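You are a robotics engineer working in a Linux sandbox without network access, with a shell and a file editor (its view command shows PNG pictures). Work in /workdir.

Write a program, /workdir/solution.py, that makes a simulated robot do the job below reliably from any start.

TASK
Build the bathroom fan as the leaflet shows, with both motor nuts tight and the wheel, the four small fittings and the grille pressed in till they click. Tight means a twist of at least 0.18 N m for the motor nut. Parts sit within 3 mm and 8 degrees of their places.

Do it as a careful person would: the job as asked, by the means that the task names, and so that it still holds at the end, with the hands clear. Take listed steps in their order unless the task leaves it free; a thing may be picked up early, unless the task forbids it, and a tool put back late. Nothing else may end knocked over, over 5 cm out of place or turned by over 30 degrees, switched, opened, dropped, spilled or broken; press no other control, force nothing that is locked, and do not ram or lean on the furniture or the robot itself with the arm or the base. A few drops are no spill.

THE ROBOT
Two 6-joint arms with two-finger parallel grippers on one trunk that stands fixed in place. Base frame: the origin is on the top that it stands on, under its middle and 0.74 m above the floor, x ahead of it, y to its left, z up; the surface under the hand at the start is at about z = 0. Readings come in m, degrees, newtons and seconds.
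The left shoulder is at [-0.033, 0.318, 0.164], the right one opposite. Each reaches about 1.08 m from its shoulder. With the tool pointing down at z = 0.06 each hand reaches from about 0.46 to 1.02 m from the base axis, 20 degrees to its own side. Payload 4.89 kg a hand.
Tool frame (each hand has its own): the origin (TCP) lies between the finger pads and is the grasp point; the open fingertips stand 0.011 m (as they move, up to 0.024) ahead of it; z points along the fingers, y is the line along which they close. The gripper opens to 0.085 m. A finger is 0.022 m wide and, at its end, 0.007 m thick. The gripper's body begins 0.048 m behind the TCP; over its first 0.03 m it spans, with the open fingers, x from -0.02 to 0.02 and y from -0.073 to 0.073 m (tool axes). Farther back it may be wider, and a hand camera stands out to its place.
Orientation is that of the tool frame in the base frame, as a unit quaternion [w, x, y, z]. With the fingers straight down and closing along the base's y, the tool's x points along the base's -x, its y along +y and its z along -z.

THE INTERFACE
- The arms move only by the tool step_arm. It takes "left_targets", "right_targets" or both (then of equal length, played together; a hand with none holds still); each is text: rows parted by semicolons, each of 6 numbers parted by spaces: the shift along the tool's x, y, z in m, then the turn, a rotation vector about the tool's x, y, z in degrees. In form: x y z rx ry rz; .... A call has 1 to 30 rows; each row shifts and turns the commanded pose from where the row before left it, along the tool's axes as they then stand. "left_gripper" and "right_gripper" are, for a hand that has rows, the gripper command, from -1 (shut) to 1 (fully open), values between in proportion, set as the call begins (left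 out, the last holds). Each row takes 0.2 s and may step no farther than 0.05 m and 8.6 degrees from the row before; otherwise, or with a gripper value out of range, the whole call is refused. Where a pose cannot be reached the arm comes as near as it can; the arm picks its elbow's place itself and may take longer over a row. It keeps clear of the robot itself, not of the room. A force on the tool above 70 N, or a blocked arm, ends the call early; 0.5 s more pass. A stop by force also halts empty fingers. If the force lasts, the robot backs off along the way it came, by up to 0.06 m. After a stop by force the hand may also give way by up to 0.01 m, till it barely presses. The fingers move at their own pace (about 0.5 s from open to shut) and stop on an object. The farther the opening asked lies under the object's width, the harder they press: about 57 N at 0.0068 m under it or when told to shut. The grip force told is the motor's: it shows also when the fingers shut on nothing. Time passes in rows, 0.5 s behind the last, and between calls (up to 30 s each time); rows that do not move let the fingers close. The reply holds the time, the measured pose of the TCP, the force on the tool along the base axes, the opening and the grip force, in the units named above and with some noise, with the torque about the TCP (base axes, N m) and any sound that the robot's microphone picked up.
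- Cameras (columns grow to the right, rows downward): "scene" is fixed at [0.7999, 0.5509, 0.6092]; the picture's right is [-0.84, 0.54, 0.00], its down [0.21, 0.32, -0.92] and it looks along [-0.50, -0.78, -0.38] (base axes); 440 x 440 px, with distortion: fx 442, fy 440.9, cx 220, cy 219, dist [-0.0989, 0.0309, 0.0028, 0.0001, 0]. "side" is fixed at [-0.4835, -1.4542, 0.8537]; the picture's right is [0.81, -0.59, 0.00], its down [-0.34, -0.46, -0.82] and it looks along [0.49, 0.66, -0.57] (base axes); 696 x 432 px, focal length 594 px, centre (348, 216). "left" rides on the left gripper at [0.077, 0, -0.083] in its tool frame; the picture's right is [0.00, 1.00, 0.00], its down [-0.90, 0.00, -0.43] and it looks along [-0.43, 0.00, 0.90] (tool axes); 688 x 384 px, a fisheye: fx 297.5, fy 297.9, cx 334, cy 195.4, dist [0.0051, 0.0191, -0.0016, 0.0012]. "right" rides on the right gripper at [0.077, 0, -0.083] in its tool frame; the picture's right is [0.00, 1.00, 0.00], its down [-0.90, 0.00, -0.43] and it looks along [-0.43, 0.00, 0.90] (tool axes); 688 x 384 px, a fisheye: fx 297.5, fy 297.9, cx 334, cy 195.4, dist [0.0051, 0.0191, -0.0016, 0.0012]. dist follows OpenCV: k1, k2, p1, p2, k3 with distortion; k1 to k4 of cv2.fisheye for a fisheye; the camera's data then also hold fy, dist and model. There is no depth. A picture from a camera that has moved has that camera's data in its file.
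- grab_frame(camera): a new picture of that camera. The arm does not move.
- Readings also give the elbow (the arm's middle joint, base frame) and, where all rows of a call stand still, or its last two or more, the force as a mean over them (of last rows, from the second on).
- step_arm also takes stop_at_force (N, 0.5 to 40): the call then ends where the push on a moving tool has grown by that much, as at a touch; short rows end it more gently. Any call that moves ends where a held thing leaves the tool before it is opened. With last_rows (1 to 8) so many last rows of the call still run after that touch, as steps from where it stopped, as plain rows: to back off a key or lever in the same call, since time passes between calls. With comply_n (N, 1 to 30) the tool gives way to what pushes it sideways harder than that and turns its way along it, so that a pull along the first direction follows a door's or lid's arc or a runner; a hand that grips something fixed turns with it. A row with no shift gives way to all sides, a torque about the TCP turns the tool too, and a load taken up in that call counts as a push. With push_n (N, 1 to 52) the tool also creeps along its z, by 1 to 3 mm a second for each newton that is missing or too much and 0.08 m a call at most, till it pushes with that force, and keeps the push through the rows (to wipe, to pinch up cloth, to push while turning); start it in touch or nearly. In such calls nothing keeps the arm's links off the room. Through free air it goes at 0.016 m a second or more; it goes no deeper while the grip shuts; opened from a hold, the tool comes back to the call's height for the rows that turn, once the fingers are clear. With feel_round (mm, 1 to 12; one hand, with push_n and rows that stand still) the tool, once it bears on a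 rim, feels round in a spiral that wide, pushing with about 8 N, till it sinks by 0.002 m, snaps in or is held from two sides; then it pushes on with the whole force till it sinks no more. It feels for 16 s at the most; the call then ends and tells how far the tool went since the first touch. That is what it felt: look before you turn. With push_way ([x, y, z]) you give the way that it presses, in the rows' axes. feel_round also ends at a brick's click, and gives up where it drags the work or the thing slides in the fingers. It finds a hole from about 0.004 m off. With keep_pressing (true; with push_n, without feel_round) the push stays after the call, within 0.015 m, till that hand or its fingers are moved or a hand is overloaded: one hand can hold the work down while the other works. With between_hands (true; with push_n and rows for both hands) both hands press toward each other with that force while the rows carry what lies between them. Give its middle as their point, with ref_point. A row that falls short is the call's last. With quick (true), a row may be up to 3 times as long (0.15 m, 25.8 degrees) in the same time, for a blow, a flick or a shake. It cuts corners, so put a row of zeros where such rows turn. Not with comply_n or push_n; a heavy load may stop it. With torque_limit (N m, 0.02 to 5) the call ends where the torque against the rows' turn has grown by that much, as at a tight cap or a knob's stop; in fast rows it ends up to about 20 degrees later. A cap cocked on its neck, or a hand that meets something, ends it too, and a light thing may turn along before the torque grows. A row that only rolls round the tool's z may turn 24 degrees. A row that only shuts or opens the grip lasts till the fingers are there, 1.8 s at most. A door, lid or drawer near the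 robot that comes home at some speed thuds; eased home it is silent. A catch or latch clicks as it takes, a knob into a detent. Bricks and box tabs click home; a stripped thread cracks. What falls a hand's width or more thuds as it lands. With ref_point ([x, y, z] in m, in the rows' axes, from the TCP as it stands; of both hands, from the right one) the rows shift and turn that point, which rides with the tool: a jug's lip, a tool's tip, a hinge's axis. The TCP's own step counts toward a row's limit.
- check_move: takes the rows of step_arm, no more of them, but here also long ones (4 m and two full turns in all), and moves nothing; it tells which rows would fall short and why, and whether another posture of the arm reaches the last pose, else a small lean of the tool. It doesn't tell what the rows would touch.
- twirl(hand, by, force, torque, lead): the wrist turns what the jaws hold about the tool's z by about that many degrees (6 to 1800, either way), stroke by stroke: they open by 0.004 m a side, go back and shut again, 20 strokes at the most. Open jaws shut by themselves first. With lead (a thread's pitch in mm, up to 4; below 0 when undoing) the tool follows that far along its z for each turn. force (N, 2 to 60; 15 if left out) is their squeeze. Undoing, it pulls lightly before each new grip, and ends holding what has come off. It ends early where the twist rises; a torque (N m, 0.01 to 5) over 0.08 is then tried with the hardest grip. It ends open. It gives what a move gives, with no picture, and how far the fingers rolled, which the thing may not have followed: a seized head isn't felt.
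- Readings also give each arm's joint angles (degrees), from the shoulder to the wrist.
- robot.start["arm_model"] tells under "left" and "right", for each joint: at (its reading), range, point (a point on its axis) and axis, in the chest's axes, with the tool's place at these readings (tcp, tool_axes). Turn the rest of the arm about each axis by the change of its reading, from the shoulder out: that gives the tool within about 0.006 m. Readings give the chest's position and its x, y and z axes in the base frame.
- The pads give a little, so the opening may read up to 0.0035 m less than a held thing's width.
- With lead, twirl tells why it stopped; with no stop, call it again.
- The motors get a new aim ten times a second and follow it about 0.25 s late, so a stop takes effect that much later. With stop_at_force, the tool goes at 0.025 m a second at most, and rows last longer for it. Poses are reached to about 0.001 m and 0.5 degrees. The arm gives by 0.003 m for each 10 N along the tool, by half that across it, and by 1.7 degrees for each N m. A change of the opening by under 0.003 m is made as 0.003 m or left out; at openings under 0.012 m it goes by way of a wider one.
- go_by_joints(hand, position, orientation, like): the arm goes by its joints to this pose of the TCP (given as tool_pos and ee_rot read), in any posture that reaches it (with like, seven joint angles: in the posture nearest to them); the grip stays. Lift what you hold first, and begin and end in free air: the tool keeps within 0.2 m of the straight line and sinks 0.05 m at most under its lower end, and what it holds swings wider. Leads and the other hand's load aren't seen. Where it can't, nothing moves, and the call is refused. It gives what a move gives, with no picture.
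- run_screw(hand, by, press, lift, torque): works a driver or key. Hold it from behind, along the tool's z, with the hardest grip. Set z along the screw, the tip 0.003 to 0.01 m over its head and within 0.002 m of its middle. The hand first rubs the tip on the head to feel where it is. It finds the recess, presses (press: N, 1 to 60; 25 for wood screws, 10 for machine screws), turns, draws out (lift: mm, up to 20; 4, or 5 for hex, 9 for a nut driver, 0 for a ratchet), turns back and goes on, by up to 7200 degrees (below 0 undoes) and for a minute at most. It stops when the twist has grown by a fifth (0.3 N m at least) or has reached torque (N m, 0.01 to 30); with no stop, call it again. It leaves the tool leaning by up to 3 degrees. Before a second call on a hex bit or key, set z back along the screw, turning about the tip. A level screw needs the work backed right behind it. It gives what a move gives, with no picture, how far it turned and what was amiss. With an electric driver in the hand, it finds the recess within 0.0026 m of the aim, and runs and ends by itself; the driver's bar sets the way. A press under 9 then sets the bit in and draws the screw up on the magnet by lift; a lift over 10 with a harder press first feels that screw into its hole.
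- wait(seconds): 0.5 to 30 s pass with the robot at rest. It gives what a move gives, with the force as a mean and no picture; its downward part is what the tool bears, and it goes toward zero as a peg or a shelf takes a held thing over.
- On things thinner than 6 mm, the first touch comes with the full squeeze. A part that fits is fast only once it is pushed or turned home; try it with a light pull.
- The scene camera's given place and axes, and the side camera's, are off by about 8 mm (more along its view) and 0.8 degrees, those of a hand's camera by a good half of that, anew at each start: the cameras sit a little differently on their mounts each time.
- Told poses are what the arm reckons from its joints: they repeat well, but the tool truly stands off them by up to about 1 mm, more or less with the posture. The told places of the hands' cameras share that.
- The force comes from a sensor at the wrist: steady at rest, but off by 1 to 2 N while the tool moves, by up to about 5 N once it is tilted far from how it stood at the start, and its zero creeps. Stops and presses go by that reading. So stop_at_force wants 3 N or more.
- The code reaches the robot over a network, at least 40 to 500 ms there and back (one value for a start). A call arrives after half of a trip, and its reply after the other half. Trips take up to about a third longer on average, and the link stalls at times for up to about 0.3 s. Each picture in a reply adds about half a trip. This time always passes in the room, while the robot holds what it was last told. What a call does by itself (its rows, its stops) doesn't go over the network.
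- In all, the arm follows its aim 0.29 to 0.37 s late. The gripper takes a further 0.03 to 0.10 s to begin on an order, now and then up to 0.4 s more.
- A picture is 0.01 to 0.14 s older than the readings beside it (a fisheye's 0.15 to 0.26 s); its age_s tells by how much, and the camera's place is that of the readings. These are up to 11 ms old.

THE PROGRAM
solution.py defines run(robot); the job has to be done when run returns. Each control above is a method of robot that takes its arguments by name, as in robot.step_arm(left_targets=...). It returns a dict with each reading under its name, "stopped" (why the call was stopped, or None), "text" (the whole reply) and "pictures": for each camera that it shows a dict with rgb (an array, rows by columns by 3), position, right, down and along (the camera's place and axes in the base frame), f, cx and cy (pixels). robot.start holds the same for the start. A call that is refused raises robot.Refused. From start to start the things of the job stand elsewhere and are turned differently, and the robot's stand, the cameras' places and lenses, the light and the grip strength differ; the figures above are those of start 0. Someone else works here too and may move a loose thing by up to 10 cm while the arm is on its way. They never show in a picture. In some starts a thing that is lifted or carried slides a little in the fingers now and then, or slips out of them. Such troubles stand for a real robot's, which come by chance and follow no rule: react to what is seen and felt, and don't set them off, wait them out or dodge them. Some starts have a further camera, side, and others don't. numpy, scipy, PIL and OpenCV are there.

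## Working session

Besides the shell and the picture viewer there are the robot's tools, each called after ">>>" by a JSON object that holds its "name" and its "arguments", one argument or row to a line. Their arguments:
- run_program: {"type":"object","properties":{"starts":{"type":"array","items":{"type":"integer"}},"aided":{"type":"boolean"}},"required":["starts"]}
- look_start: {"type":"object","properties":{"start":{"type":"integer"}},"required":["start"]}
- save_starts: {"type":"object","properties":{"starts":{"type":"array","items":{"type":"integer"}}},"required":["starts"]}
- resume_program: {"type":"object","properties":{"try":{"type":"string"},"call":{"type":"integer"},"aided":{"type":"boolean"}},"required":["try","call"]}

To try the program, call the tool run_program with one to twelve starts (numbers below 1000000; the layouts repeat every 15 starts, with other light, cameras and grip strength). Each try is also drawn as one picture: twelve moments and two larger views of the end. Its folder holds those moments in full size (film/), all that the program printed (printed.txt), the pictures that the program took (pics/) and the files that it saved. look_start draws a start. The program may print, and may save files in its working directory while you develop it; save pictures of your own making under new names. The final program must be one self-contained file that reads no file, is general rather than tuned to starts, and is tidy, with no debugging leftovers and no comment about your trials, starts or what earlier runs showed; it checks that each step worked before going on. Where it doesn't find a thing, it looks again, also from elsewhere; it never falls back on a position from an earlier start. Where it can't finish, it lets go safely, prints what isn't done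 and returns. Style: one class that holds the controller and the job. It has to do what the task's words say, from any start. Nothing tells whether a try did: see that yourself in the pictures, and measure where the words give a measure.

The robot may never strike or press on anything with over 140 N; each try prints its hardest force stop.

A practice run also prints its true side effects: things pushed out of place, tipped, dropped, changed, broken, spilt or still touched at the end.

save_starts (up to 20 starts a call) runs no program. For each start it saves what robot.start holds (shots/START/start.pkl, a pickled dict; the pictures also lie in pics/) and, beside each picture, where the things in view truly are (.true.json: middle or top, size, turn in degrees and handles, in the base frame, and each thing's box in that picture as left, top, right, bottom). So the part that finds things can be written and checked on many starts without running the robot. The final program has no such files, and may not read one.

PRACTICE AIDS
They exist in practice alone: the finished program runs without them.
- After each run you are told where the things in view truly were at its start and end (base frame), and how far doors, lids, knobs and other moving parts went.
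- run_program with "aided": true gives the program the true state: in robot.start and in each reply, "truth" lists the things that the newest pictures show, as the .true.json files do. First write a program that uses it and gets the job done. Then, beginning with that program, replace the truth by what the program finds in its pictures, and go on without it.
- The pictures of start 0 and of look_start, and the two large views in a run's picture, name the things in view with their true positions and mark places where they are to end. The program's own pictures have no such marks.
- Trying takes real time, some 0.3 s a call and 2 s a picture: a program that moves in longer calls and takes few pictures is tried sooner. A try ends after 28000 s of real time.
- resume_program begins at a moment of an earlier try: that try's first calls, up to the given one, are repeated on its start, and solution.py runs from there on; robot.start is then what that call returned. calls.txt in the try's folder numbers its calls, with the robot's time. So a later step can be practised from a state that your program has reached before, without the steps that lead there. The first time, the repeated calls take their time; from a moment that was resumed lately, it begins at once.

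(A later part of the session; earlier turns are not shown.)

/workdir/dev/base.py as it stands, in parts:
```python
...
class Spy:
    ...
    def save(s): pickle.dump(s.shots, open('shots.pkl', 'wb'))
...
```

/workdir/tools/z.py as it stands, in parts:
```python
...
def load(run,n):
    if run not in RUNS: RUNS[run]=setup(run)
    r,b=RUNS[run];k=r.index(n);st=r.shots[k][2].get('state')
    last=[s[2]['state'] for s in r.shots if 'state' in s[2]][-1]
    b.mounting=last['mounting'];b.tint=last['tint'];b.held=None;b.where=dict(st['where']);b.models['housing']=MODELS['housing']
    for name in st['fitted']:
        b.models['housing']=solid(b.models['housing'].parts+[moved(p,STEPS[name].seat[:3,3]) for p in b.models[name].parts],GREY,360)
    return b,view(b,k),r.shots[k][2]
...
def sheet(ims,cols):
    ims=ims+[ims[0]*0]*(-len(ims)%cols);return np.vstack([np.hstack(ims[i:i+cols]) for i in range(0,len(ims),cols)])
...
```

>>> {"name": "run_program", "arguments": {
  "starts": [79,80,81,82,83,84,85,86,87,88,89,90],
  "aided": false
}}

```text
start 79: the program ran to its end; ended at 918 s after 558 calls; force stops 0; side effects: none; picture: runs/030_start79/film.png
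truly, at the start (base frame, m): fan housing middle [0.304, -0.58, 0.041], turned 168.0 degrees; motor mount middle [0.245, -0.334, 0.012], turned -18.0 degrees; fan motor middle [0.325, -0.855, 0.038], turned -90.0 degrees; motor mount middle [0.271, -0.143, 0.006], turned 65.0 degrees; duct collar middle [0.423, -0.99, 0.051], turned -67.0 degrees; motor nut middle [0.081, -0.28, 0.008], turned -176.0 degrees; motor capacitor middle [0.281, -0.985, 0.019], turned 47.0 degrees; motor nut middle [0.233, -0.39, 0.014], turned -90.0 degrees; blower wheel middle [0.436, -0.81, 0.019], turned 101.0 degrees; fan grille middle [0.383, -0.3, 0.023], turned -90.0 degrees; fan receptacle middle [0.272, -0.808, 0.016], turned -57.0 degrees; cable gland middle [0.132, -0.864, 0.014], turned -53.0 degrees; humidity sensor middle [0.242, -0.97, 0.022], turned -90.0 degrees; fan parts board middle [0.35, -0.89, 0.006], turned -90.0 degrees; fan grille board middle [0.35, -0.3, 0.006], turned -90.0 degrees; orange crew t-shirt middle [0.192, 0.143, 0.044], its own corners (two of the hem, then the upper outer ends) [[0.098, 0.135, 0.003], [0.202, 0.162, 0.002], [0.111, 0.014, 0.012], [0.123, 0.202, 0.001]], the middle of its top edge [0.302, 0.111, 0.004], 12% lying open
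truly, at the end (base frame, m): fan housing middle [0.306, -0.576, 0.041], turned 168.0 degrees; motor mount middle [0.25, -0.564, 0.026], turned -72.0 degrees; fan motor middle [0.31, -0.577, 0.04], turned -12.0 degrees; motor mount middle [0.371, -0.59, 0.026], turned -50.0 degrees; duct collar middle [0.191, -0.55, 0.048], turned 168.0 degrees; motor nut middle [0.25, -0.563, 0.042], turned 54.0 degrees; motor capacitor middle [0.354, -0.658, 0.058], turned 104.0 degrees; motor nut middle [0.371, -0.59, 0.042], turned -142.0 degrees; blower wheel middle [0.31, -0.577, 0.067], turned 105.0 degrees; fan grille middle [0.311, -0.576, 0.092], turned 167.0 degrees; fan receptacle middle [0.384, -0.521, 0.055], turned -12.0 degrees; cable gland middle [0.267, -0.495, 0.054], turned -98.0 degrees; humidity sensor middle [0.237, -0.632, 0.056], turned 168.0 degrees; fan leaflet middle [0.627, -0.593, 0.133], turned -91.0 degrees; fan grille board middle [0.35, -0.3, 0.006], turned -90.0 degrees; fan parts board middle [0.35, -0.89, 0.006], turned -90.0 degrees
The fan is built.

start 80: the program ran to its end; ended at 903 s after 568 calls; force stops 0; side effects: none; picture: runs/030_start80/film.png
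truly, at the start (base frame, m): fan housing middle [0.355, -0.595, 0.041], turned 150.0 degrees; motor mount middle [0.126, -0.295, 0.006], turned 92.0 degrees; fan motor middle [0.325, -0.855, 0.038], turned -90.0 degrees; motor mount middle [0.265, -0.147, 0.006], turned 105.0 degrees; duct collar middle [0.438, -0.96, 0.051], turned 27.0 degrees; motor nut middle [0.065, -0.302, 0.008], turned -29.0 degrees; motor capacitor middle [0.355, -0.982, 0.019], turned 118.0 degrees; motor nut middle [0.233, -0.39, 0.014], turned -90.0 degrees; blower wheel middle [0.432, -0.825, 0.019], turned -90.0 degrees; fan grille middle [0.383, -0.3, 0.023], turned -90.0 degrees; fan receptacle middle [0.303, -0.972, 0.016], turned 24.0 degrees; cable gland middle [0.229, -0.902, 0.02], turned -171.0 degrees; humidity sensor middle [0.242, -0.97, 0.022], turned -90.0 degrees; fan grille board middle [0.35, -0.3, 0.006], turned -90.0 degrees; fan parts board middle [0.35, -0.89, 0.006], turned -90.0 degrees; orange crew t-shirt middle [0.192, 0.143, 0.044], its own corners (two of the hem, then the upper outer ends) [[0.098, 0.135, 0.003], [0.202, 0.162, 0.002], [0.111, 0.014, 0.012], [0.123, 0.202, 0.001]], the middle of its top edge [0.302, 0.111, 0.004], 12% lying open
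truly, at the end (base frame, m): fan housing middle [0.357, -0.596, 0.041], turned 151.0 degrees; motor mount middle [0.308, -0.568, 0.026], turned 48.0 degrees; fan motor middle [0.36, -0.598, 0.04], turned -29.0 degrees; motor mount middle [0.415, -0.628, 0.026], turned -14.0 degrees; duct collar middle [0.255, -0.538, 0.048], turned 151.0 degrees; motor nut middle [0.307, -0.568, 0.042], turned -42.0 degrees; motor capacitor middle [0.379, -0.688, 0.059], turned 71.0 degrees; motor nut middle [0.415, -0.629, 0.042], turned 158.0 degrees; blower wheel middle [0.36, -0.598, 0.067], turned -89.0 degrees; fan grille middle [0.361, -0.598, 0.092], turned 151.0 degrees; fan receptacle middle [0.448, -0.567, 0.055], turned -29.0 degrees; cable gland middle [0.343, -0.508, 0.054], turned 130.0 degrees; humidity sensor middle [0.274, -0.63, 0.056], turned 151.0 degrees; fan leaflet middle [0.621, -0.584, 0.133], turned -90.0 degrees; fan parts board middle [0.35, -0.89, 0.006], turned -90.0 degrees; fan grille board middle [0.35, -0.3, 0.006], turned -90.0 degrees
The fan is built.

start 81: the program ran to its end; ended at 1184 s after 662 calls; force stops 0; side effects: none; picture: runs/030_start81/film.png
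truly, at the start (base frame, m): fan housing middle [0.357, -0.603, 0.041], turned 151.0 degrees; motor mount middle [0.097, -0.281, 0.006], turned -108.0 degrees; fan motor middle [0.325, -0.855, 0.038], turned -90.0 degrees; motor mount middle [0.216, -0.136, 0.006], turned 100.0 degrees; duct collar middle [0.416, -0.974, 0.051], turned 1.0 degrees; motor nut middle [0.063, -0.194, 0.008], turned 177.0 degrees; motor capacitor middle [0.334, -1.004, 0.019], turned 40.0 degrees; motor nut middle [0.233, -0.39, 0.014], turned -90.0 degrees; blower wheel middle [0.434, -0.859, 0.019], turned 92.0 degrees; fan grille middle [0.383, -0.3, 0.023], turned -90.0 degrees; fan receptacle middle [0.242, -0.805, 0.021], turned -90.0 degrees; cable gland middle [0.169, -0.895, 0.014], turned -75.0 degrees; humidity sensor middle [0.25, -1.003, 0.016], turned 1.0 degrees; fan parts board middle [0.35, -0.89, 0.006], turned -90.0 degrees; fan grille board middle [0.35, -0.3, 0.006], turned -90.0 degrees; orange crew t-shirt middle [0.192, 0.143, 0.044], its own corners (two of the hem, then the upper outer ends) [[0.098, 0.135, 0.003], [0.202, 0.162, 0.002], [0.111, 0.014, 0.012], [0.123, 0.202, 0.001]], the middle of its top edge [0.302, 0.111, 0.004], 12% lying open
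truly, at the end (base frame, m): fan housing middle [0.358, -0.602, 0.041], turned 149.0 degrees; motor mount middle [0.309, -0.573, 0.026], turned 171.0 degrees; fan motor middle [0.361, -0.604, 0.04], turned -30.0 degrees; motor mount middle [0.414, -0.636, 0.026], turned -8.0 degrees; duct collar middle [0.256, -0.543, 0.048], turned 149.0 degrees; motor nut middle [0.308, -0.573, 0.042], turned 88.0 degrees; motor capacitor middle [0.378, -0.695, 0.059], turned 85.0 degrees; motor nut middle [0.415, -0.636, 0.042], turned -158.0 degrees; blower wheel middle [0.361, -0.604, 0.067], turned 107.0 degrees; fan grille middle [0.361, -0.605, 0.092], turned 149.0 degrees; fan receptacle middle [0.449, -0.575, 0.055], turned 150.0 degrees; cable gland middle [0.345, -0.514, 0.054], turned -88.0 degrees; humidity sensor middle [0.274, -0.634, 0.056], turned 149.0 degrees; fan leaflet middle [0.629, -0.557, 0.133], turned -92.0 degrees; fan parts board middle [0.35, -0.89, 0.006], turned -90.0 degrees; fan grille board middle [0.35, -0.3, 0.006], turned -90.0 degrees
wheel: it has left the fingers
gland: it has left the fingers
The fan is built.

start 82: the program ran to its end; ended at 1091 s after 558 calls; force stops 0; side effects: none; picture: runs/030_start82/film.png
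truly, at the start (base frame, m): fan housing middle [0.368, -0.596, 0.041], turned -88.0 degrees; motor mount middle [0.16, -0.139, 0.006], turned 84.0 degrees; fan motor middle [0.325, -0.855, 0.038], turned -90.0 degrees; motor mount middle [0.253, -0.135, 0.006], turned 65.0 degrees; duct collar middle [0.408, -0.93, 0.051], turned 94.0 degrees; motor nut middle [0.19, -0.278, 0.01], turned 24.0 degrees; motor capacitor middle [0.284, -0.966, 0.019], turned 117.0 degrees; motor nut middle [0.232, -0.394, 0.014], turned -90.0 degrees; blower wheel middle [0.432, -0.825, 0.019], turned -90.0 degrees; fan grille middle [0.383, -0.305, 0.023], turned -90.0 degrees; fan receptacle middle [0.24, -0.791, 0.016], turned 76.0 degrees; cable gland middle [0.15, -0.845, 0.014], turned 135.0 degrees; humidity sensor middle [0.242, -0.97, 0.022], turned -90.0 degrees; fan parts board middle [0.35, -0.89, 0.006], turned -90.0 degrees; orange crew t-shirt middle [0.192, 0.143, 0.044], its own corners (two of the hem, then the upper outer ends) [[0.098, 0.135, 0.003], [0.202, 0.162, 0.002], [0.111, 0.014, 0.012], [0.123, 0.202, 0.001]], the middle of its top edge [0.302, 0.111, 0.004], 12% lying open; fan grille board middle [0.35, -0.305, 0.006], turned -90.0 degrees
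truly, at the end (base frame, m): fan housing middle [0.369, -0.595, 0.041], turned -88.0 degrees; motor mount middle [0.371, -0.653, 0.026], turned 5.0 degrees; fan motor middle [0.369, -0.59, 0.04], turned -88.0 degrees; motor mount middle [0.366, -0.529, 0.026], turned -99.0 degrees; duct collar middle [0.373, -0.713, 0.048], turned -88.0 degrees; motor nut middle [0.366, -0.529, 0.042], turned -143.0 degrees; motor capacitor middle [0.437, -0.528, 0.059], turned 164.0 degrees; motor nut middle [0.371, -0.653, 0.042], turned 154.0 degrees; blower wheel middle [0.369, -0.59, 0.067], turned -88.0 degrees; fan grille middle [0.368, -0.591, 0.092], turned -88.0 degrees; fan receptacle middle [0.296, -0.533, 0.055], turned 91.0 degrees; cable gland middle [0.301, -0.653, 0.054], turned -178.0 degrees; humidity sensor middle [0.441, -0.648, 0.056], turned -88.0 degrees; fan leaflet middle [0.626, -0.557, 0.133], turned -93.0 degrees; fan grille board middle [0.352, -0.305, 0.006], turned -91.0 degrees; fan parts board middle [0.35, -0.89, 0.006], turned -90.0 degrees
The fan is built.

start 83: the program ran to its end; ended at 1953 s after 884 calls; force stops 1, the hardest at 70 N; side effects: none; picture: runs/030_start83/film.png
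truly, at the start (base frame, m): fan housing middle [0.319, -0.634, 0.041], turned 93.0 degrees; motor mount middle [0.092, -0.248, 0.006], turned 128.0 degrees; fan motor middle [0.325, -0.855, 0.038], turned -90.0 degrees; motor mount middle [0.129, -0.181, 0.006], turned 92.0 degrees; duct collar middle [0.419, -0.972, 0.051], turned -66.0 degrees; motor nut middle [0.165, -0.306, 0.008], turned 6.0 degrees; motor capacitor middle [0.325, -0.982, 0.025], turned -90.0 degrees; motor nut middle [0.233, -0.39, 0.014], turned -90.0 degrees; blower wheel middle [0.432, -0.825, 0.019], turned -90.0 degrees; fan grille middle [0.383, -0.3, 0.023], turned -90.0 degrees; fan receptacle middle [0.272, -0.806, 0.016], turned -85.0 degrees; cable gland middle [0.155, -0.863, 0.014], turned 138.0 degrees; humidity sensor middle [0.272, -0.969, 0.016], turned -158.0 degrees; fan parts board middle [0.35, -0.89, 0.006], turned -90.0 degrees; orange crew t-shirt middle [0.192, 0.143, 0.044], its own corners (two of the hem, then the upper outer ends) [[0.098, 0.135, 0.003], [0.202, 0.162, 0.002], [0.111, 0.014, 0.012], [0.123, 0.202, 0.001]], the middle of its top edge [0.302, 0.111, 0.004], 12% lying open; fan grille board middle [0.35, -0.3, 0.006], turned -90.0 degrees
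truly, at the end (base frame, m): fan housing middle [0.319, -0.633, 0.041], turned 93.0 degrees; motor mount middle [0.322, -0.699, 0.026], turned 97.0 degrees; fan motor middle [0.32, -0.638, 0.04], turned -87.0 degrees; motor mount middle [0.317, -0.575, 0.026], turned -26.0 degrees; duct collar middle [0.645, -0.971, 0.021], turned 87.0 degrees; motor nut middle [0.322, -0.699, 0.042], turned 164.0 degrees; motor capacitor middle [0.252, -0.701, 0.058], turned 6.0 degrees; motor nut middle [0.317, -0.576, 0.042], turned 158.0 degrees; blower wheel middle [0.32, -0.638, 0.067], turned -102.0 degrees; fan grille middle [0.383, -0.3, 0.023], turned -90.0 degrees; fan receptacle middle [0.392, -0.694, 0.055], turned 92.0 degrees; cable gland middle [0.387, -0.574, 0.054], turned -175.0 degrees; humidity sensor middle [0.247, -0.581, 0.056], turned -87.0 degrees; fan parts board middle [0.35, -0.89, 0.006], turned -90.0 degrees; orange crew t-shirt middle [0.192, 0.143, 0.044], its own corners (two of the hem, then the upper outer ends) [[0.098, 0.135, 0.003], [0.202, 0.162, 0.002], [0.111, 0.014, 0.012], [0.123, 0.202, 0.001]], the middle of its top edge [0.302, 0.111, 0.004], 12% lying open
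capacitor: it has left the fingers
collar: it has left the fingers
collar: it has left the fingers
collar: it is no longer there
collar: it is no longer there
collar: it is no longer there
collar: it is not to be seen
collar: the hand did not get through
collar: the hand did not get through
collar: the hand did not get through
collar: the hand did not get through
Not done: collar, grille

start 84: the program ran to its end; ended at 881 s after 576 calls; force stops 0; side effects: none; picture: runs/030_start84/film.png
truly, at the start (base frame, m): fan housing middle [0.349, -0.59, 0.041], turned 76.0 degrees; motor mount middle [0.292, -0.14, 0.006], turned 68.0 degrees; fan motor middle [0.325, -0.855, 0.038], turned -90.0 degrees; motor mount middle [0.139, -0.148, 0.006], turned 96.0 degrees; duct collar middle [0.406, -0.951, 0.051], turned 144.0 degrees; motor nut middle [0.087, -0.268, 0.008], turned -43.0 degrees; motor capacitor middle [0.29, -0.987, 0.019], turned 123.0 degrees; motor nut middle [0.233, -0.39, 0.014], turned -90.0 degrees; blower wheel middle [0.432, -0.825, 0.019], turned -90.0 degrees; fan grille middle [0.383, -0.3, 0.023], turned -90.0 degrees; fan receptacle middle [0.269, -0.779, 0.016], turned -178.0 degrees; cable gland middle [0.066, -0.941, 0.014], turned 150.0 degrees; humidity sensor middle [0.242, -0.97, 0.022], turned -90.0 degrees; fan parts board middle [0.35, -0.89, 0.006], turned -90.0 degrees; orange crew t-shirt middle [0.192, 0.143, 0.044], its own corners (two of the hem, then the upper outer ends) [[0.098, 0.135, 0.003], [0.202, 0.162, 0.002], [0.111, 0.014, 0.012], [0.123, 0.202, 0.001]], the middle of its top edge [0.302, 0.111, 0.004], 12% lying open; fan grille board middle [0.35, -0.3, 0.006], turned -90.0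 degrees
truly, at the end (base frame, m): fan housing middle [0.348, -0.587, 0.041], turned 75.0 degrees; motor mount middle [0.362, -0.531, 0.026], turned 57.0 degrees; fan motor middle [0.346, -0.591, 0.04], turned -105.0 degrees; motor mount middle [0.331, -0.652, 0.026], turned -13.0 degrees; duct collar middle [0.376, -0.473, 0.048], turned 75.0 degrees; motor nut middle [0.331, -0.651, 0.042], turned 129.0 degrees; motor capacitor middle [0.263, -0.632, 0.059], turned 176.0 degrees; motor nut middle [0.362, -0.531, 0.042], turned 159.0 degrees; blower wheel middle [0.346, -0.591, 0.067], turned -90.0 degrees; fan grille middle [0.347, -0.591, 0.092], turned -104.0 degrees; fan receptacle middle [0.399, -0.667, 0.055], turned 75.0 degrees; cable gland middle [0.429, -0.551, 0.054], turned -177.0 degrees; humidity sensor middle [0.294, -0.515, 0.056], turned -104.0 degrees; fan leaflet middle [0.63, -0.616, 0.133], turned -92.0 degrees; fan grille board middle [0.35, -0.3, 0.006], turned -90.0 degrees; fan parts board middle [0.35, -0.89, 0.006], turned -90.0 degrees
mount 1: it does not sit in the fingers as it should
The fan is built.

start 85: the program ran to its end; ended at 931 s after 517 calls; force stops 0; side effects: none; picture: runs/030_start85/film.png
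truly, at the start (base frame, m): fan housing middle [0.311, -0.601, 0.041], turned -22.0 degrees; motor mount middle [0.251, -0.195, 0.012], turned -7.0 degrees; fan motor middle [0.328, -0.871, 0.038], turned -89.0 degrees; motor mount middle [0.124, -0.169, 0.006], turned -88.0 degrees; duct collar middle [0.452, -0.999, 0.051], turned -110.0 degrees; motor nut middle [0.123, -0.248, 0.008], turned 159.0 degrees; motor capacitor middle [0.309, -0.987, 0.019], turned -94.0 degrees; motor nut middle [0.231, -0.363, 0.014], turned -148.0 degrees; blower wheel middle [0.434, -0.838, 0.019], turned -89.0 degrees; fan grille middle [0.383, -0.3, 0.023], turned -90.0 degrees; fan receptacle middle [0.244, -0.823, 0.021], turned -89.0 degrees; cable gland middle [0.169, -0.914, 0.014], turned 76.0 degrees; humidity sensor middle [0.248, -0.988, 0.022], turned -89.0 degrees; fan parts board middle [0.354, -0.905, 0.006], turned -89.0 degrees
truly, at the end (base frame, m): fan housing middle [0.309, -0.603, 0.041], turned -22.0 degrees; motor mount middle [0.363, -0.625, 0.026], turned -52.0 degrees; fan motor middle [0.305, -0.601, 0.04], turned -22.0 degrees; motor mount middle [0.248, -0.578, 0.026], turned 145.0 degrees; duct collar middle [0.418, -0.649, 0.048], turned -22.0 degrees; motor nut middle [0.363, -0.625, 0.042], turned 83.0 degrees; motor capacitor middle [0.276, -0.515, 0.058], turned -102.0 degrees; motor nut middle [0.248, -0.578, 0.042], turned 92.0 degrees; blower wheel middle [0.305, -0.601, 0.067], turned -96.0 degrees; fan grille middle [0.305, -0.602, 0.092], turned 158.0 degrees; fan receptacle middle [0.223, -0.644, 0.055], turned 158.0 degrees; cable gland middle [0.334, -0.689, 0.054], turned 44.0 degrees; humidity sensor middle [0.387, -0.56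, 0.056], turned 158.0 degrees; fan leaflet middle [0.622, -0.578, 0.133], turned -90.0 degrees; fan grille board middle [0.35, -0.3, 0.006], turned -90.0 degrees; fan parts board middle [0.354, -0.905, 0.006], turned -89.0 degrees
The fan is built.

start 86: the program ran to its end; ended at 988 s after 547 calls; force stops 0; side effects: none; picture: runs/030_start86/film.png
truly, at the start (base frame, m): fan housing middle [0.312, -0.581, 0.041], turned 90.0 degrees; motor mount middle [0.054, -0.204, 0.006], turned -54.0 degrees; fan motor middle [0.325, -0.855, 0.038], turned -90.0 degrees; motor mount middle [0.239, -0.148, 0.006], turned 129.0 degrees; duct collar middle [0.396, -0.993, 0.051], turned -108.0 degrees; motor nut middle [0.238, -0.207, 0.014], turned 144.0 degrees; motor capacitor middle [0.325, -0.982, 0.025], turned -90.0 degrees; motor nut middle [0.233, -0.39, 0.014], turned -90.0 degrees; blower wheel middle [0.439, -0.857, 0.019], turned 17.0 degrees; fan grille middle [0.383, -0.3, 0.023], turned -90.0 degrees; fan receptacle middle [0.252, -0.818, 0.016], turned 60.0 degrees; cable gland middle [0.139, -0.895, 0.014], turned 154.0 degrees; humidity sensor middle [0.242, -0.97, 0.022], turned -90.0 degrees; fan parts board middle [0.35, -0.89, 0.006], turned -90.0 degrees; orange crew t-shirt middle [0.192, 0.143, 0.044], its own corners (two of the hem, then the upper outer ends) [[0.098, 0.135, 0.003], [0.202, 0.162, 0.002], [0.111, 0.014, 0.012], [0.123, 0.202, 0.001]], the middle of its top edge [0.302, 0.111, 0.004], 12% lying open; fan grille board middle [0.35, -0.3, 0.006], turned -90.0 degrees
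truly, at the end (base frame, m): fan housing middle [0.311, -0.581, 0.041], turned 90.0 degrees; motor mount middle [0.312, -0.648, 0.026], turned 126.0 degrees; fan motor middle [0.312, -0.587, 0.04], turned -89.0 degrees; motor mount middle [0.311, -0.524, 0.026], turned 144.0 degrees; duct collar middle [0.31, -0.464, 0.048], turned 90.0 degrees; motor nut middle [0.311, -0.648, 0.042], turned -59.0 degrees; motor capacitor middle [0.241, -0.646, 0.059], turned -108.0 degrees; motor nut middle [0.311, -0.524, 0.042], turned 103.0 degrees; blower wheel middle [0.312, -0.587, 0.067], turned 2.0 degrees; fan grille middle [0.311, -0.586, 0.092], turned -90.0 degrees; fan receptacle middle [0.381, -0.645, 0.055], turned 90.0 degrees; cable gland middle [0.381, -0.525, 0.054], turned -145.0 degrees; humidity sensor middle [0.241, -0.526, 0.056], turned 90.0 degrees; fan leaflet middle [0.626, -0.595, 0.133], turned -93.0 degrees; fan grille board middle [0.35, -0.3, 0.006], turned -90.0 degrees; fan parts board middle [0.35, -0.89, 0.006], turned -90.0 degrees
receptacle: it has left the fingers
The fan is built.

start 87: the program ran to its end; ended at 1514 s after 836 calls; force stops 0; side effects: none; picture: runs/030_start87/film.png
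truly, at the start (base frame, m): fan housing middle [0.293, -0.583, 0.041], turned -161.0 degrees; motor mount middle [0.138, -0.256, 0.006], turned 50.0 degrees; fan motor middle [0.325, -0.855, 0.038], turned -90.0 degrees; motor mount middle [0.132, -0.133, 0.006], turned -79.0 degrees; duct collar middle [0.462, -0.975, 0.051], turned -66.0 degrees; motor nut middle [0.073, -0.255, 0.008], turned 145.0 degrees; motor capacitor middle [0.355, -0.993, 0.019], turned -3.0 degrees; motor nut middle [0.233, -0.39, 0.014], turned -90.0 degrees; blower wheel middle [0.432, -0.825, 0.019], turned -90.0 degrees; fan grille middle [0.383, -0.3, 0.023], turned -90.0 degrees; fan receptacle middle [0.273, -0.78, 0.016], turned 109.0 degrees; cable gland middle [0.124, -0.866, 0.014], turned 47.0 degrees; humidity sensor middle [0.234, -0.992, 0.016], turned -42.0 degrees; fan parts board middle [0.35, -0.89, 0.006], turned -90.0 degrees; orange crew t-shirt middle [0.192, 0.143, 0.044], its own corners (two of the hem, then the upper outer ends) [[0.098, 0.135, 0.003], [0.202, 0.162, 0.002], [0.111, 0.014, 0.012], [0.123, 0.202, 0.001]], the middle of its top edge [0.302, 0.111, 0.004], 12% lying open; fan grille board middle [0.35, -0.3, 0.006], turned -90.0 degrees
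truly, at the end (base frame, m): fan housing middle [0.293, -0.582, 0.041], turned -161.0 degrees; motor mount middle [0.238, -0.6, 0.026], turned -36.0 degrees; fan motor middle [0.296, -0.58, 0.04], turned 19.0 degrees; motor mount middle [0.355, -0.56, 0.026], turned -165.0 degrees; duct collar middle [0.459, -0.972, 0.051], turned -72.0 degrees; motor nut middle [0.238, -0.6, 0.042], turned -124.0 degrees; motor capacitor middle [0.344, -0.941, 0.025], turned -79.0 degrees; motor nut middle [0.356, -0.561, 0.042], turned -116.0 degrees; blower wheel middle [0.296, -0.58, 0.067], turned -83.0 degrees; fan grille middle [0.383, -0.3, 0.023], turned -90.0 degrees; fan receptacle middle [0.331, -0.495, 0.055], turned 18.0 degrees; cable gland middle [0.218, -0.533, 0.054], turned -129.0 degrees; humidity sensor middle [0.262, -0.666, 0.056], turned 19.0 degrees; fan parts board middle [0.35, -0.89, 0.006], turned -90.0 degrees; orange crew t-shirt middle [0.192, 0.143, 0.044], its own corners (two of the hem, then the upper outer ends) [[0.098, 0.135, 0.003], [0.202, 0.162, 0.002], [0.111, 0.014, 0.012], [0.123, 0.202, 0.001]], the middle of its top edge [0.302, 0.111, 0.004], 12% lying open; neutral bar middle [0.283, -1.018, -0.194], turned -90.0 degrees
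nut 2: it has left the fingers
capacitor: it does not sit in the fingers as it should
capacitor: there is no room to set it down
capacitor: there is no room to set it down
capacitor: there is no room to set it down
capacitor: there is no room to set it down
capacitor: there is no room to set it down
capacitor: there is no room to set it down
capacitor: there is no room to set it down
capacitor: there is no room to set it down
capacitor: there is no room to set it down
Not done: capacitor, collar, grille

start 88: the program ran to its end; ended at 861 s after 535 calls; force stops 0; side effects: none; picture: runs/030_start88/film.png
truly, at the start (base frame, m): fan housing middle [0.315, -0.605, 0.041], turned -17.0 degrees; motor mount middle [0.156, -0.316, 0.006], turned 145.0 degrees; fan motor middle [0.325, -0.855, 0.038], turned -90.0 degrees; motor mount middle [0.285, -0.133, 0.006], turned -116.0 degrees; duct collar middle [0.41, -0.951, 0.051], turned -88.0 degrees; motor nut middle [0.16, -0.148, 0.008], turned -167.0 degrees; motor capacitor middle [0.325, -0.982, 0.025], turned -90.0 degrees; motor nut middle [0.246, -0.371, 0.014], turned 171.0 degrees; blower wheel middle [0.432, -0.825, 0.019], turned -90.0 degrees; fan grille middle [0.383, -0.3, 0.023], turned -90.0 degrees; fan receptacle middle [0.232, -0.825, 0.016], turned 119.0 degrees; cable gland middle [0.156, -0.889, 0.014], turned 56.0 degrees; humidity sensor middle [0.268, -0.967, 0.016], turned -110.0 degrees; fan parts board middle [0.35, -0.89, 0.006], turned -90.0 degrees; orange crew t-shirt middle [0.192, 0.143, 0.044], its own corners (two of the hem, then the upper outer ends) [[0.098, 0.135, 0.003], [0.202, 0.162, 0.002], [0.111, 0.014, 0.012], [0.123, 0.202, 0.001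]], the middle of its top edge [0.302, 0.111, 0.004], 12% lying open; fan grille board middle [0.35, -0.3, 0.006], turned -90.0 degrees
truly, at the end (base frame, m): fan housing middle [0.312, -0.608, 0.041], turned -18.0 degrees; motor mount middle [0.249, -0.587, 0.026], turned 126.0 degrees; fan motor middle [0.308, -0.607, 0.04], turned -17.0 degrees; motor mount middle [0.367, -0.626, 0.026], turned 151.0 degrees; duct collar middle [0.424, -0.644, 0.048], turned -18.0 degrees; motor nut middle [0.249, -0.588, 0.042], turned 166.0 degrees; motor capacitor middle [0.272, -0.522, 0.059], turned -93.0 degrees; motor nut middle [0.367, -0.625, 0.042], turned 60.0 degrees; blower wheel middle [0.308, -0.607, 0.067], turned -109.0 degrees; fan grille middle [0.308, -0.607, 0.092], turned 162.0 degrees; fan receptacle middle [0.23, -0.655, 0.055], turned -17.0 degrees; cable gland middle [0.344, -0.691, 0.054], turned 24.0 degrees; humidity sensor middle [0.386, -0.558, 0.056], turned -18.0 degrees; fan parts board middle [0.35, -0.89, 0.006], turned -90.0 degrees; fan leaflet middle [0.627, -0.459, 0.133], turned -87.0 degrees; fan grille board middle [0.35, -0.3, 0.006], turned -90.0 degrees
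The fan is built.

start 89: the program ran to its end; ended at 833 s after 530 calls; force stops 0; side effects: none; picture: runs/030_start89/film.png
truly, at the start (base frame, m): fan housing middle [0.317, -0.598, 0.041], turned -40.0 degrees; motor mount middle [0.134, -0.251, 0.006], turned -34.0 degrees; fan motor middle [0.325, -0.855, 0.038], turned -90.0 degrees; motor mount middle [0.271, -0.141, 0.006], turned 92.0 degrees; duct collar middle [0.432, -0.959, 0.051], turned -90.0 degrees; motor nut middle [0.187, -0.163, 0.008], turned -77.0 degrees; motor capacitor middle [0.325, -0.982, 0.025], turned -90.0 degrees; motor nut middle [0.233, -0.39, 0.014], turned -90.0 degrees; blower wheel middle [0.432, -0.825, 0.019], turned -90.0 degrees; fan grille middle [0.372, -0.302, 0.023], turned 0.0 degrees; fan receptacle middle [0.242, -0.805, 0.021], turned -90.0 degrees; cable gland middle [0.13, -0.985, 0.014], turned 30.0 degrees; humidity sensor middle [0.264, -1.0, 0.016], turned 168.0 degrees; fan parts board middle [0.35, -0.89, 0.006], turned -90.0 degrees; fan grille board middle [0.35, -0.3, 0.006], turned -90.0 degrees; orange crew t-shirt middle [0.192, 0.143, 0.044], its own corners (two of the hem, then the upper outer ends) [[0.098, 0.135, 0.003], [0.202, 0.162, 0.002], [0.111, 0.014, 0.012], [0.123, 0.202, 0.001]], the middle of its top edge [0.302, 0.111, 0.004], 12% lying open
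truly, at the end (base frame, m): fan housing middle [0.314, -0.598, 0.041], turned -40.0 degrees; motor mount middle [0.359, -0.635, 0.026], turned 57.0 degrees; fan motor middle [0.311, -0.595, 0.04], turned -39.0 degrees; motor mount middle [0.263, -0.556, 0.026], turned -20.0 degrees; duct collar middle [0.405, -0.673, 0.048], turned -40.0 degrees; motor nut middle [0.263, -0.556, 0.042], turned -169.0 degrees; motor capacitor middle [0.309, -0.503, 0.059], turned -172.0 degrees; motor nut middle [0.359, -0.635, 0.042], turned 132.0 degrees; blower wheel middle [0.311, -0.595, 0.067], turned -100.0 degrees; fan grille middle [0.311, -0.595, 0.092], turned -40.0 degrees; fan receptacle middle [0.22, -0.611, 0.055], turned 140.0 degrees; cable gland middle [0.312, -0.687, 0.054], turned -25.0 degrees; humidity sensor middle [0.402, -0.579, 0.056], turned -40.0 degrees; fan leaflet middle [0.629, -0.613, 0.133], turned -91.0 degrees; fan parts board middle [0.35, -0.89, 0.006], turned -90.0 degrees; fan grille board middle [0.35, -0.3, 0.006], turned -90.0 degrees
sensor: it has left the fingers
The fan is built.

start 90: the program ran to its end; ended at 1042 s after 628 calls; force stops 1, the hardest at 70 N; side effects: none; picture: runs/030_start90/film.png
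truly, at the start (base frame, m): fan housing middle [0.35, -0.568, 0.041], turned -86.0 degrees; motor mount middle [0.095, -0.319, 0.006], turned -152.0 degrees; fan motor middle [0.325, -0.855, 0.038], turned -90.0 degrees; motor mount middle [0.083, -0.178, 0.006], turned 159.0 degrees; duct collar middle [0.44, -0.949, 0.051], turned -124.0 degrees; motor nut middle [0.265, -0.13, 0.008], turned -90.0 degrees; motor capacitor middle [0.308, -0.976, 0.019], turned -60.0 degrees; motor nut middle [0.233, -0.373, 0.014], turned 159.0 degrees; blower wheel middle [0.432, -0.825, 0.019], turned -90.0 degrees; fan grille middle [0.383, -0.3, 0.023], turned -90.0 degrees; fan receptacle middle [0.242, -0.805, 0.021], turned -90.0 degrees; cable gland middle [0.147, -0.971, 0.014], turned 29.0 degrees; humidity sensor middle [0.242, -0.97, 0.022], turned -90.0 degrees; fan parts board middle [0.35, -0.89, 0.006], turned -90.0 degrees
truly, at the end (base frame, m): fan housing middle [0.345, -0.566, 0.041], turned -86.0 degrees; fan motor middle [0.345, -0.562, 0.04], turned -86.0 degrees; motor mount middle [0.349, -0.623, 0.026], turned 30.0 degrees; duct collar middle [0.353, -0.684, 0.048], turned -86.0 degrees; motor nut middle [0.341, -0.5, 0.042], turned -138.0 degrees; motor capacitor middle [0.411, -0.497, 0.059], turned 13.0 degrees; motor nut middle [0.349, -0.624, 0.042], turned -12.0 degrees; blower wheel middle [0.345, -0.562, 0.067], turned -87.0 degrees; fan grille middle [0.345, -0.562, 0.092], turned -86.0 degrees; fan receptacle middle [0.271, -0.506, 0.055], turned -86.0 degrees; cable gland middle [0.279, -0.626, 0.054], turned 77.0 degrees; humidity sensor middle [0.418, -0.617, 0.056], turned -86.0 degrees; fan leaflet middle [0.618, -0.555, 0.133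], turned -89.0 degrees; fan grille board middle [0.35, -0.3, 0.006], turned -90.0 degrees; fan parts board middle [0.35, -0.89, 0.006], turned -90.0 degrees; orange crew t-shirt middle [0.192, 0.143, 0.044], its own corners (two of the hem, then the upper outer ends) [[0.098, 0.135, 0.003], [0.202, 0.162, 0.002], [0.111, 0.014, 0.012], [0.123, 0.202, 0.001]], the middle of its top edge [0.302, 0.111, 0.004], 12% lying open
mount 1: it is no longer there
capacitor: it does not sit in the fingers as it should
capacitor: it does not find its way in
The fan is built.
```

```bash
cd /workdir
cat > tools/sheet.py <<'E'
"""contact sheet of a run's hand pictures: sheet.py RUN first last [cols]"""
import sys,glob,json
from PIL import Image, ImageDraw
fs=[f for f in sorted(glob.glob(f'/workdir/runs/{sys.argv[1]}/pics/*right.png')) if int(sys.argv[2])<=int(f.split('/')[-1][:3])<=int(sys.argv[3])]
C=int(sys.argv[4]) if len(sys.argv)>4 else 4;W=1600//C;H=W*384//688
im=Image.new('RGB',(C*W,H*((len(fs)+C-1)//C)))
for i,f in enumerate(fs):
    t=Image.open(f).convert('RGB').resize((W,H));p=json.load(open(f[:-3]+'json'))['position'];ImageDraw.Draw(t).text((3,3),f.split('/')[-1][:3]+' %.2f %.2f %.2f'%tuple(p),fill='yellow');im.paste(t,((i%C)*W,(i//C)*H))
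im.save('/workdir/view/a.png')
E
for k in 87 83 90; do echo $k; ls runs/030_start$k/pics/*right.png | xargs -n1 basename | cut -c1-3 | tail -n +45 | tr '\n' ' '; echo; done; tail -n 150 runs/030_start87/calls.txt | awk '{printf "%s:%s:%s ", $1,$2,substr($4,1,2)}'
```

```text
87
225 227 282 285 288 291 294 298 301 304 307 311 314 317 320 323 326 330 333 336 340 343 346 349 352 355 358 361 364 368 371 374 378 381 384 387 390 393 396 399 405 408 412 419 426 429 433 438 442 447 454 465 469 473 480 491 497 502 504 561 567 572 574 627 666 671 673 689 693 697 702 709 720 727 732 734 747 751 755 762 773 779 784 786 801 805 810 815 823 834 838 842 849 854 857 861 865 869 875 
83
378 384 396 402 407 409 423 427 431 438 450 456 461 463 477 483 489 492 496 502 507 510 524 531 537 540 544 549 553 559 567 570 573 577 580 583 587 590 595 600 605 608 611 614 617 620 623 626 629 634 637 640 643 646 649 653 656 659 662 665 668 672 675 678 682 685 689 692 696 699 703 706 709 712 715 718 721 724 727 731 734 737 740 743 746 749 753 757 761 765 770 773 776 779 782 785 788 791 794 797 800 804 808 811 814 817 820 823 826 831 834 837 840 843 846 849 852 855 858 861 864 867 870 876 879 883 886 889 892 895 898 901 904 907 910 914 918 921 924 927 934 937 
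90
361 367 369 384 391 396 398 412 419 424 426 439 444 448 456 467 472 476 482 487 490 494 499 503 508 514 526 530 534 539 545 556 563 568 570 578 582 585 588 591 593 613 619 624 626 640 643 646 649 653 660 665 667 
687:1246.2:ch 688:1247.5:st 689:1248.9:st 690:1250.6:st 691:1252.5:st 692:1253.9:st 693:1254.9:ch 694:1255.2:ch 695:1259.6:st 696:1260.2:gr 697:1261.3:ch 698:1262.7:st 699:1265.4:st 700:1266.1:gr 701:1274.9:ch 702:1275.3:ch 703:1278.5:st 704:1279.1:gr 705:1282.1:ch 706:1282.5:ch 707:1283.6:st 708:1286.5:st 709:1288.5:st 710:1289.1:gr 711:1290.6:st 712:1293.0:st 713:1293.8:ch 714:1299.1:st 715:1301.3:st 716:1303.1:st 717:1304.6:st 718:1305.0:ch 719:1305.3:ch 720:1307.9:st 721:1308.5:gr 722:1309.8:ch 723:1310.1:ch 724:1311.2:st 725:1314.2:st 726:1316.2:st 727:1316.8:gr 728:1318.3:st 729:1319.9:st 730:1320.2:ch 731:1322.4:st 732:1323.0:gr 733:1327.0:st 734:1327.6:gr 735:1329.2:st 736:1331.0:st 737:1332.8:st 738:1333.1:ch 739:1334.5:st 740:1336.1:st 741:1337.8:st 742:1339.7:st 743:1341.7:st 744:1343.7:st 745:1345.0:st 746:1346.1:ch 747:1346.4:ch 748:1349.8:st 749:1350.5:gr 750:1351.2:ch 751:1352.5:st 752:1355.2:st 753:1355.9:gr 754:1360.2:ch 755:1360.5:ch 756:1363.7:st 757:1364.3:gr 758:1369.9:ch 759:1370.6:ch 760:1371.9:st 761:1375.7:st 762:1376.3:gr 763:1382.2:ch 764:1382.9:ch 765:1384.1:st 766:1385.2:st 767:1386.4:st 768:1389.3:st 769:1391.3:st 770:1391.9:gr 771:1393.4:st 772:1394.9:st 773:1396.2:ch 774:1400.0:st 775:1402.2:st 776:1403.4:st 777:1404.9:st 778:1405.4:ch 779:1405.8:ch 780:1408.9:st 781:1409.6:gr 782:1410.3:ch 783:1411.6:st 784:1414.4:st 785:1415.0:gr 786:1417.5:ch 787:1418.1:ch 788:1421.3:st 789:1421.9:gr 790:1427.9:ch 791:1428.5:ch 792:1429.7:st 793:1432.6:st 794:1434.5:st 795:1435.2:gr 796:1436.8:st 797:1442.2:st 798:1442.6:ch 799:1444.4:st 800:1445.0:gr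 801:1445.6:ch 802:1448.9:st 803:1449.6:gr 804:1452.0:ch 805:1452.6:ch 806:1455.2:st 807:1455.8:gr 808:1456.8:ch 809:1458.2:st 810:1461.6:st 811:1462.2:gr 812:1464.7:ch 813:1465.3:ch 814:1468.5:st 815:1469.2:gr 816:1475.4:ch 817:1476.0:ch 818:1477.2:st 819:1480.2:st 820:1482.1:st 821:1482.8:gr 822:1484.4:st 823:1486.0:st 824:1487.8:st 825:1489.6:st 826:1491.4:st 827:1493.2:st 828:1495.0:st 829:1496.8:st 830:1498.6:st 831:1500.4:st 832:1502.3:st 833:1508.8:st 834:1510.6:st 835:1512.3:st 836:1513.9:st 
```

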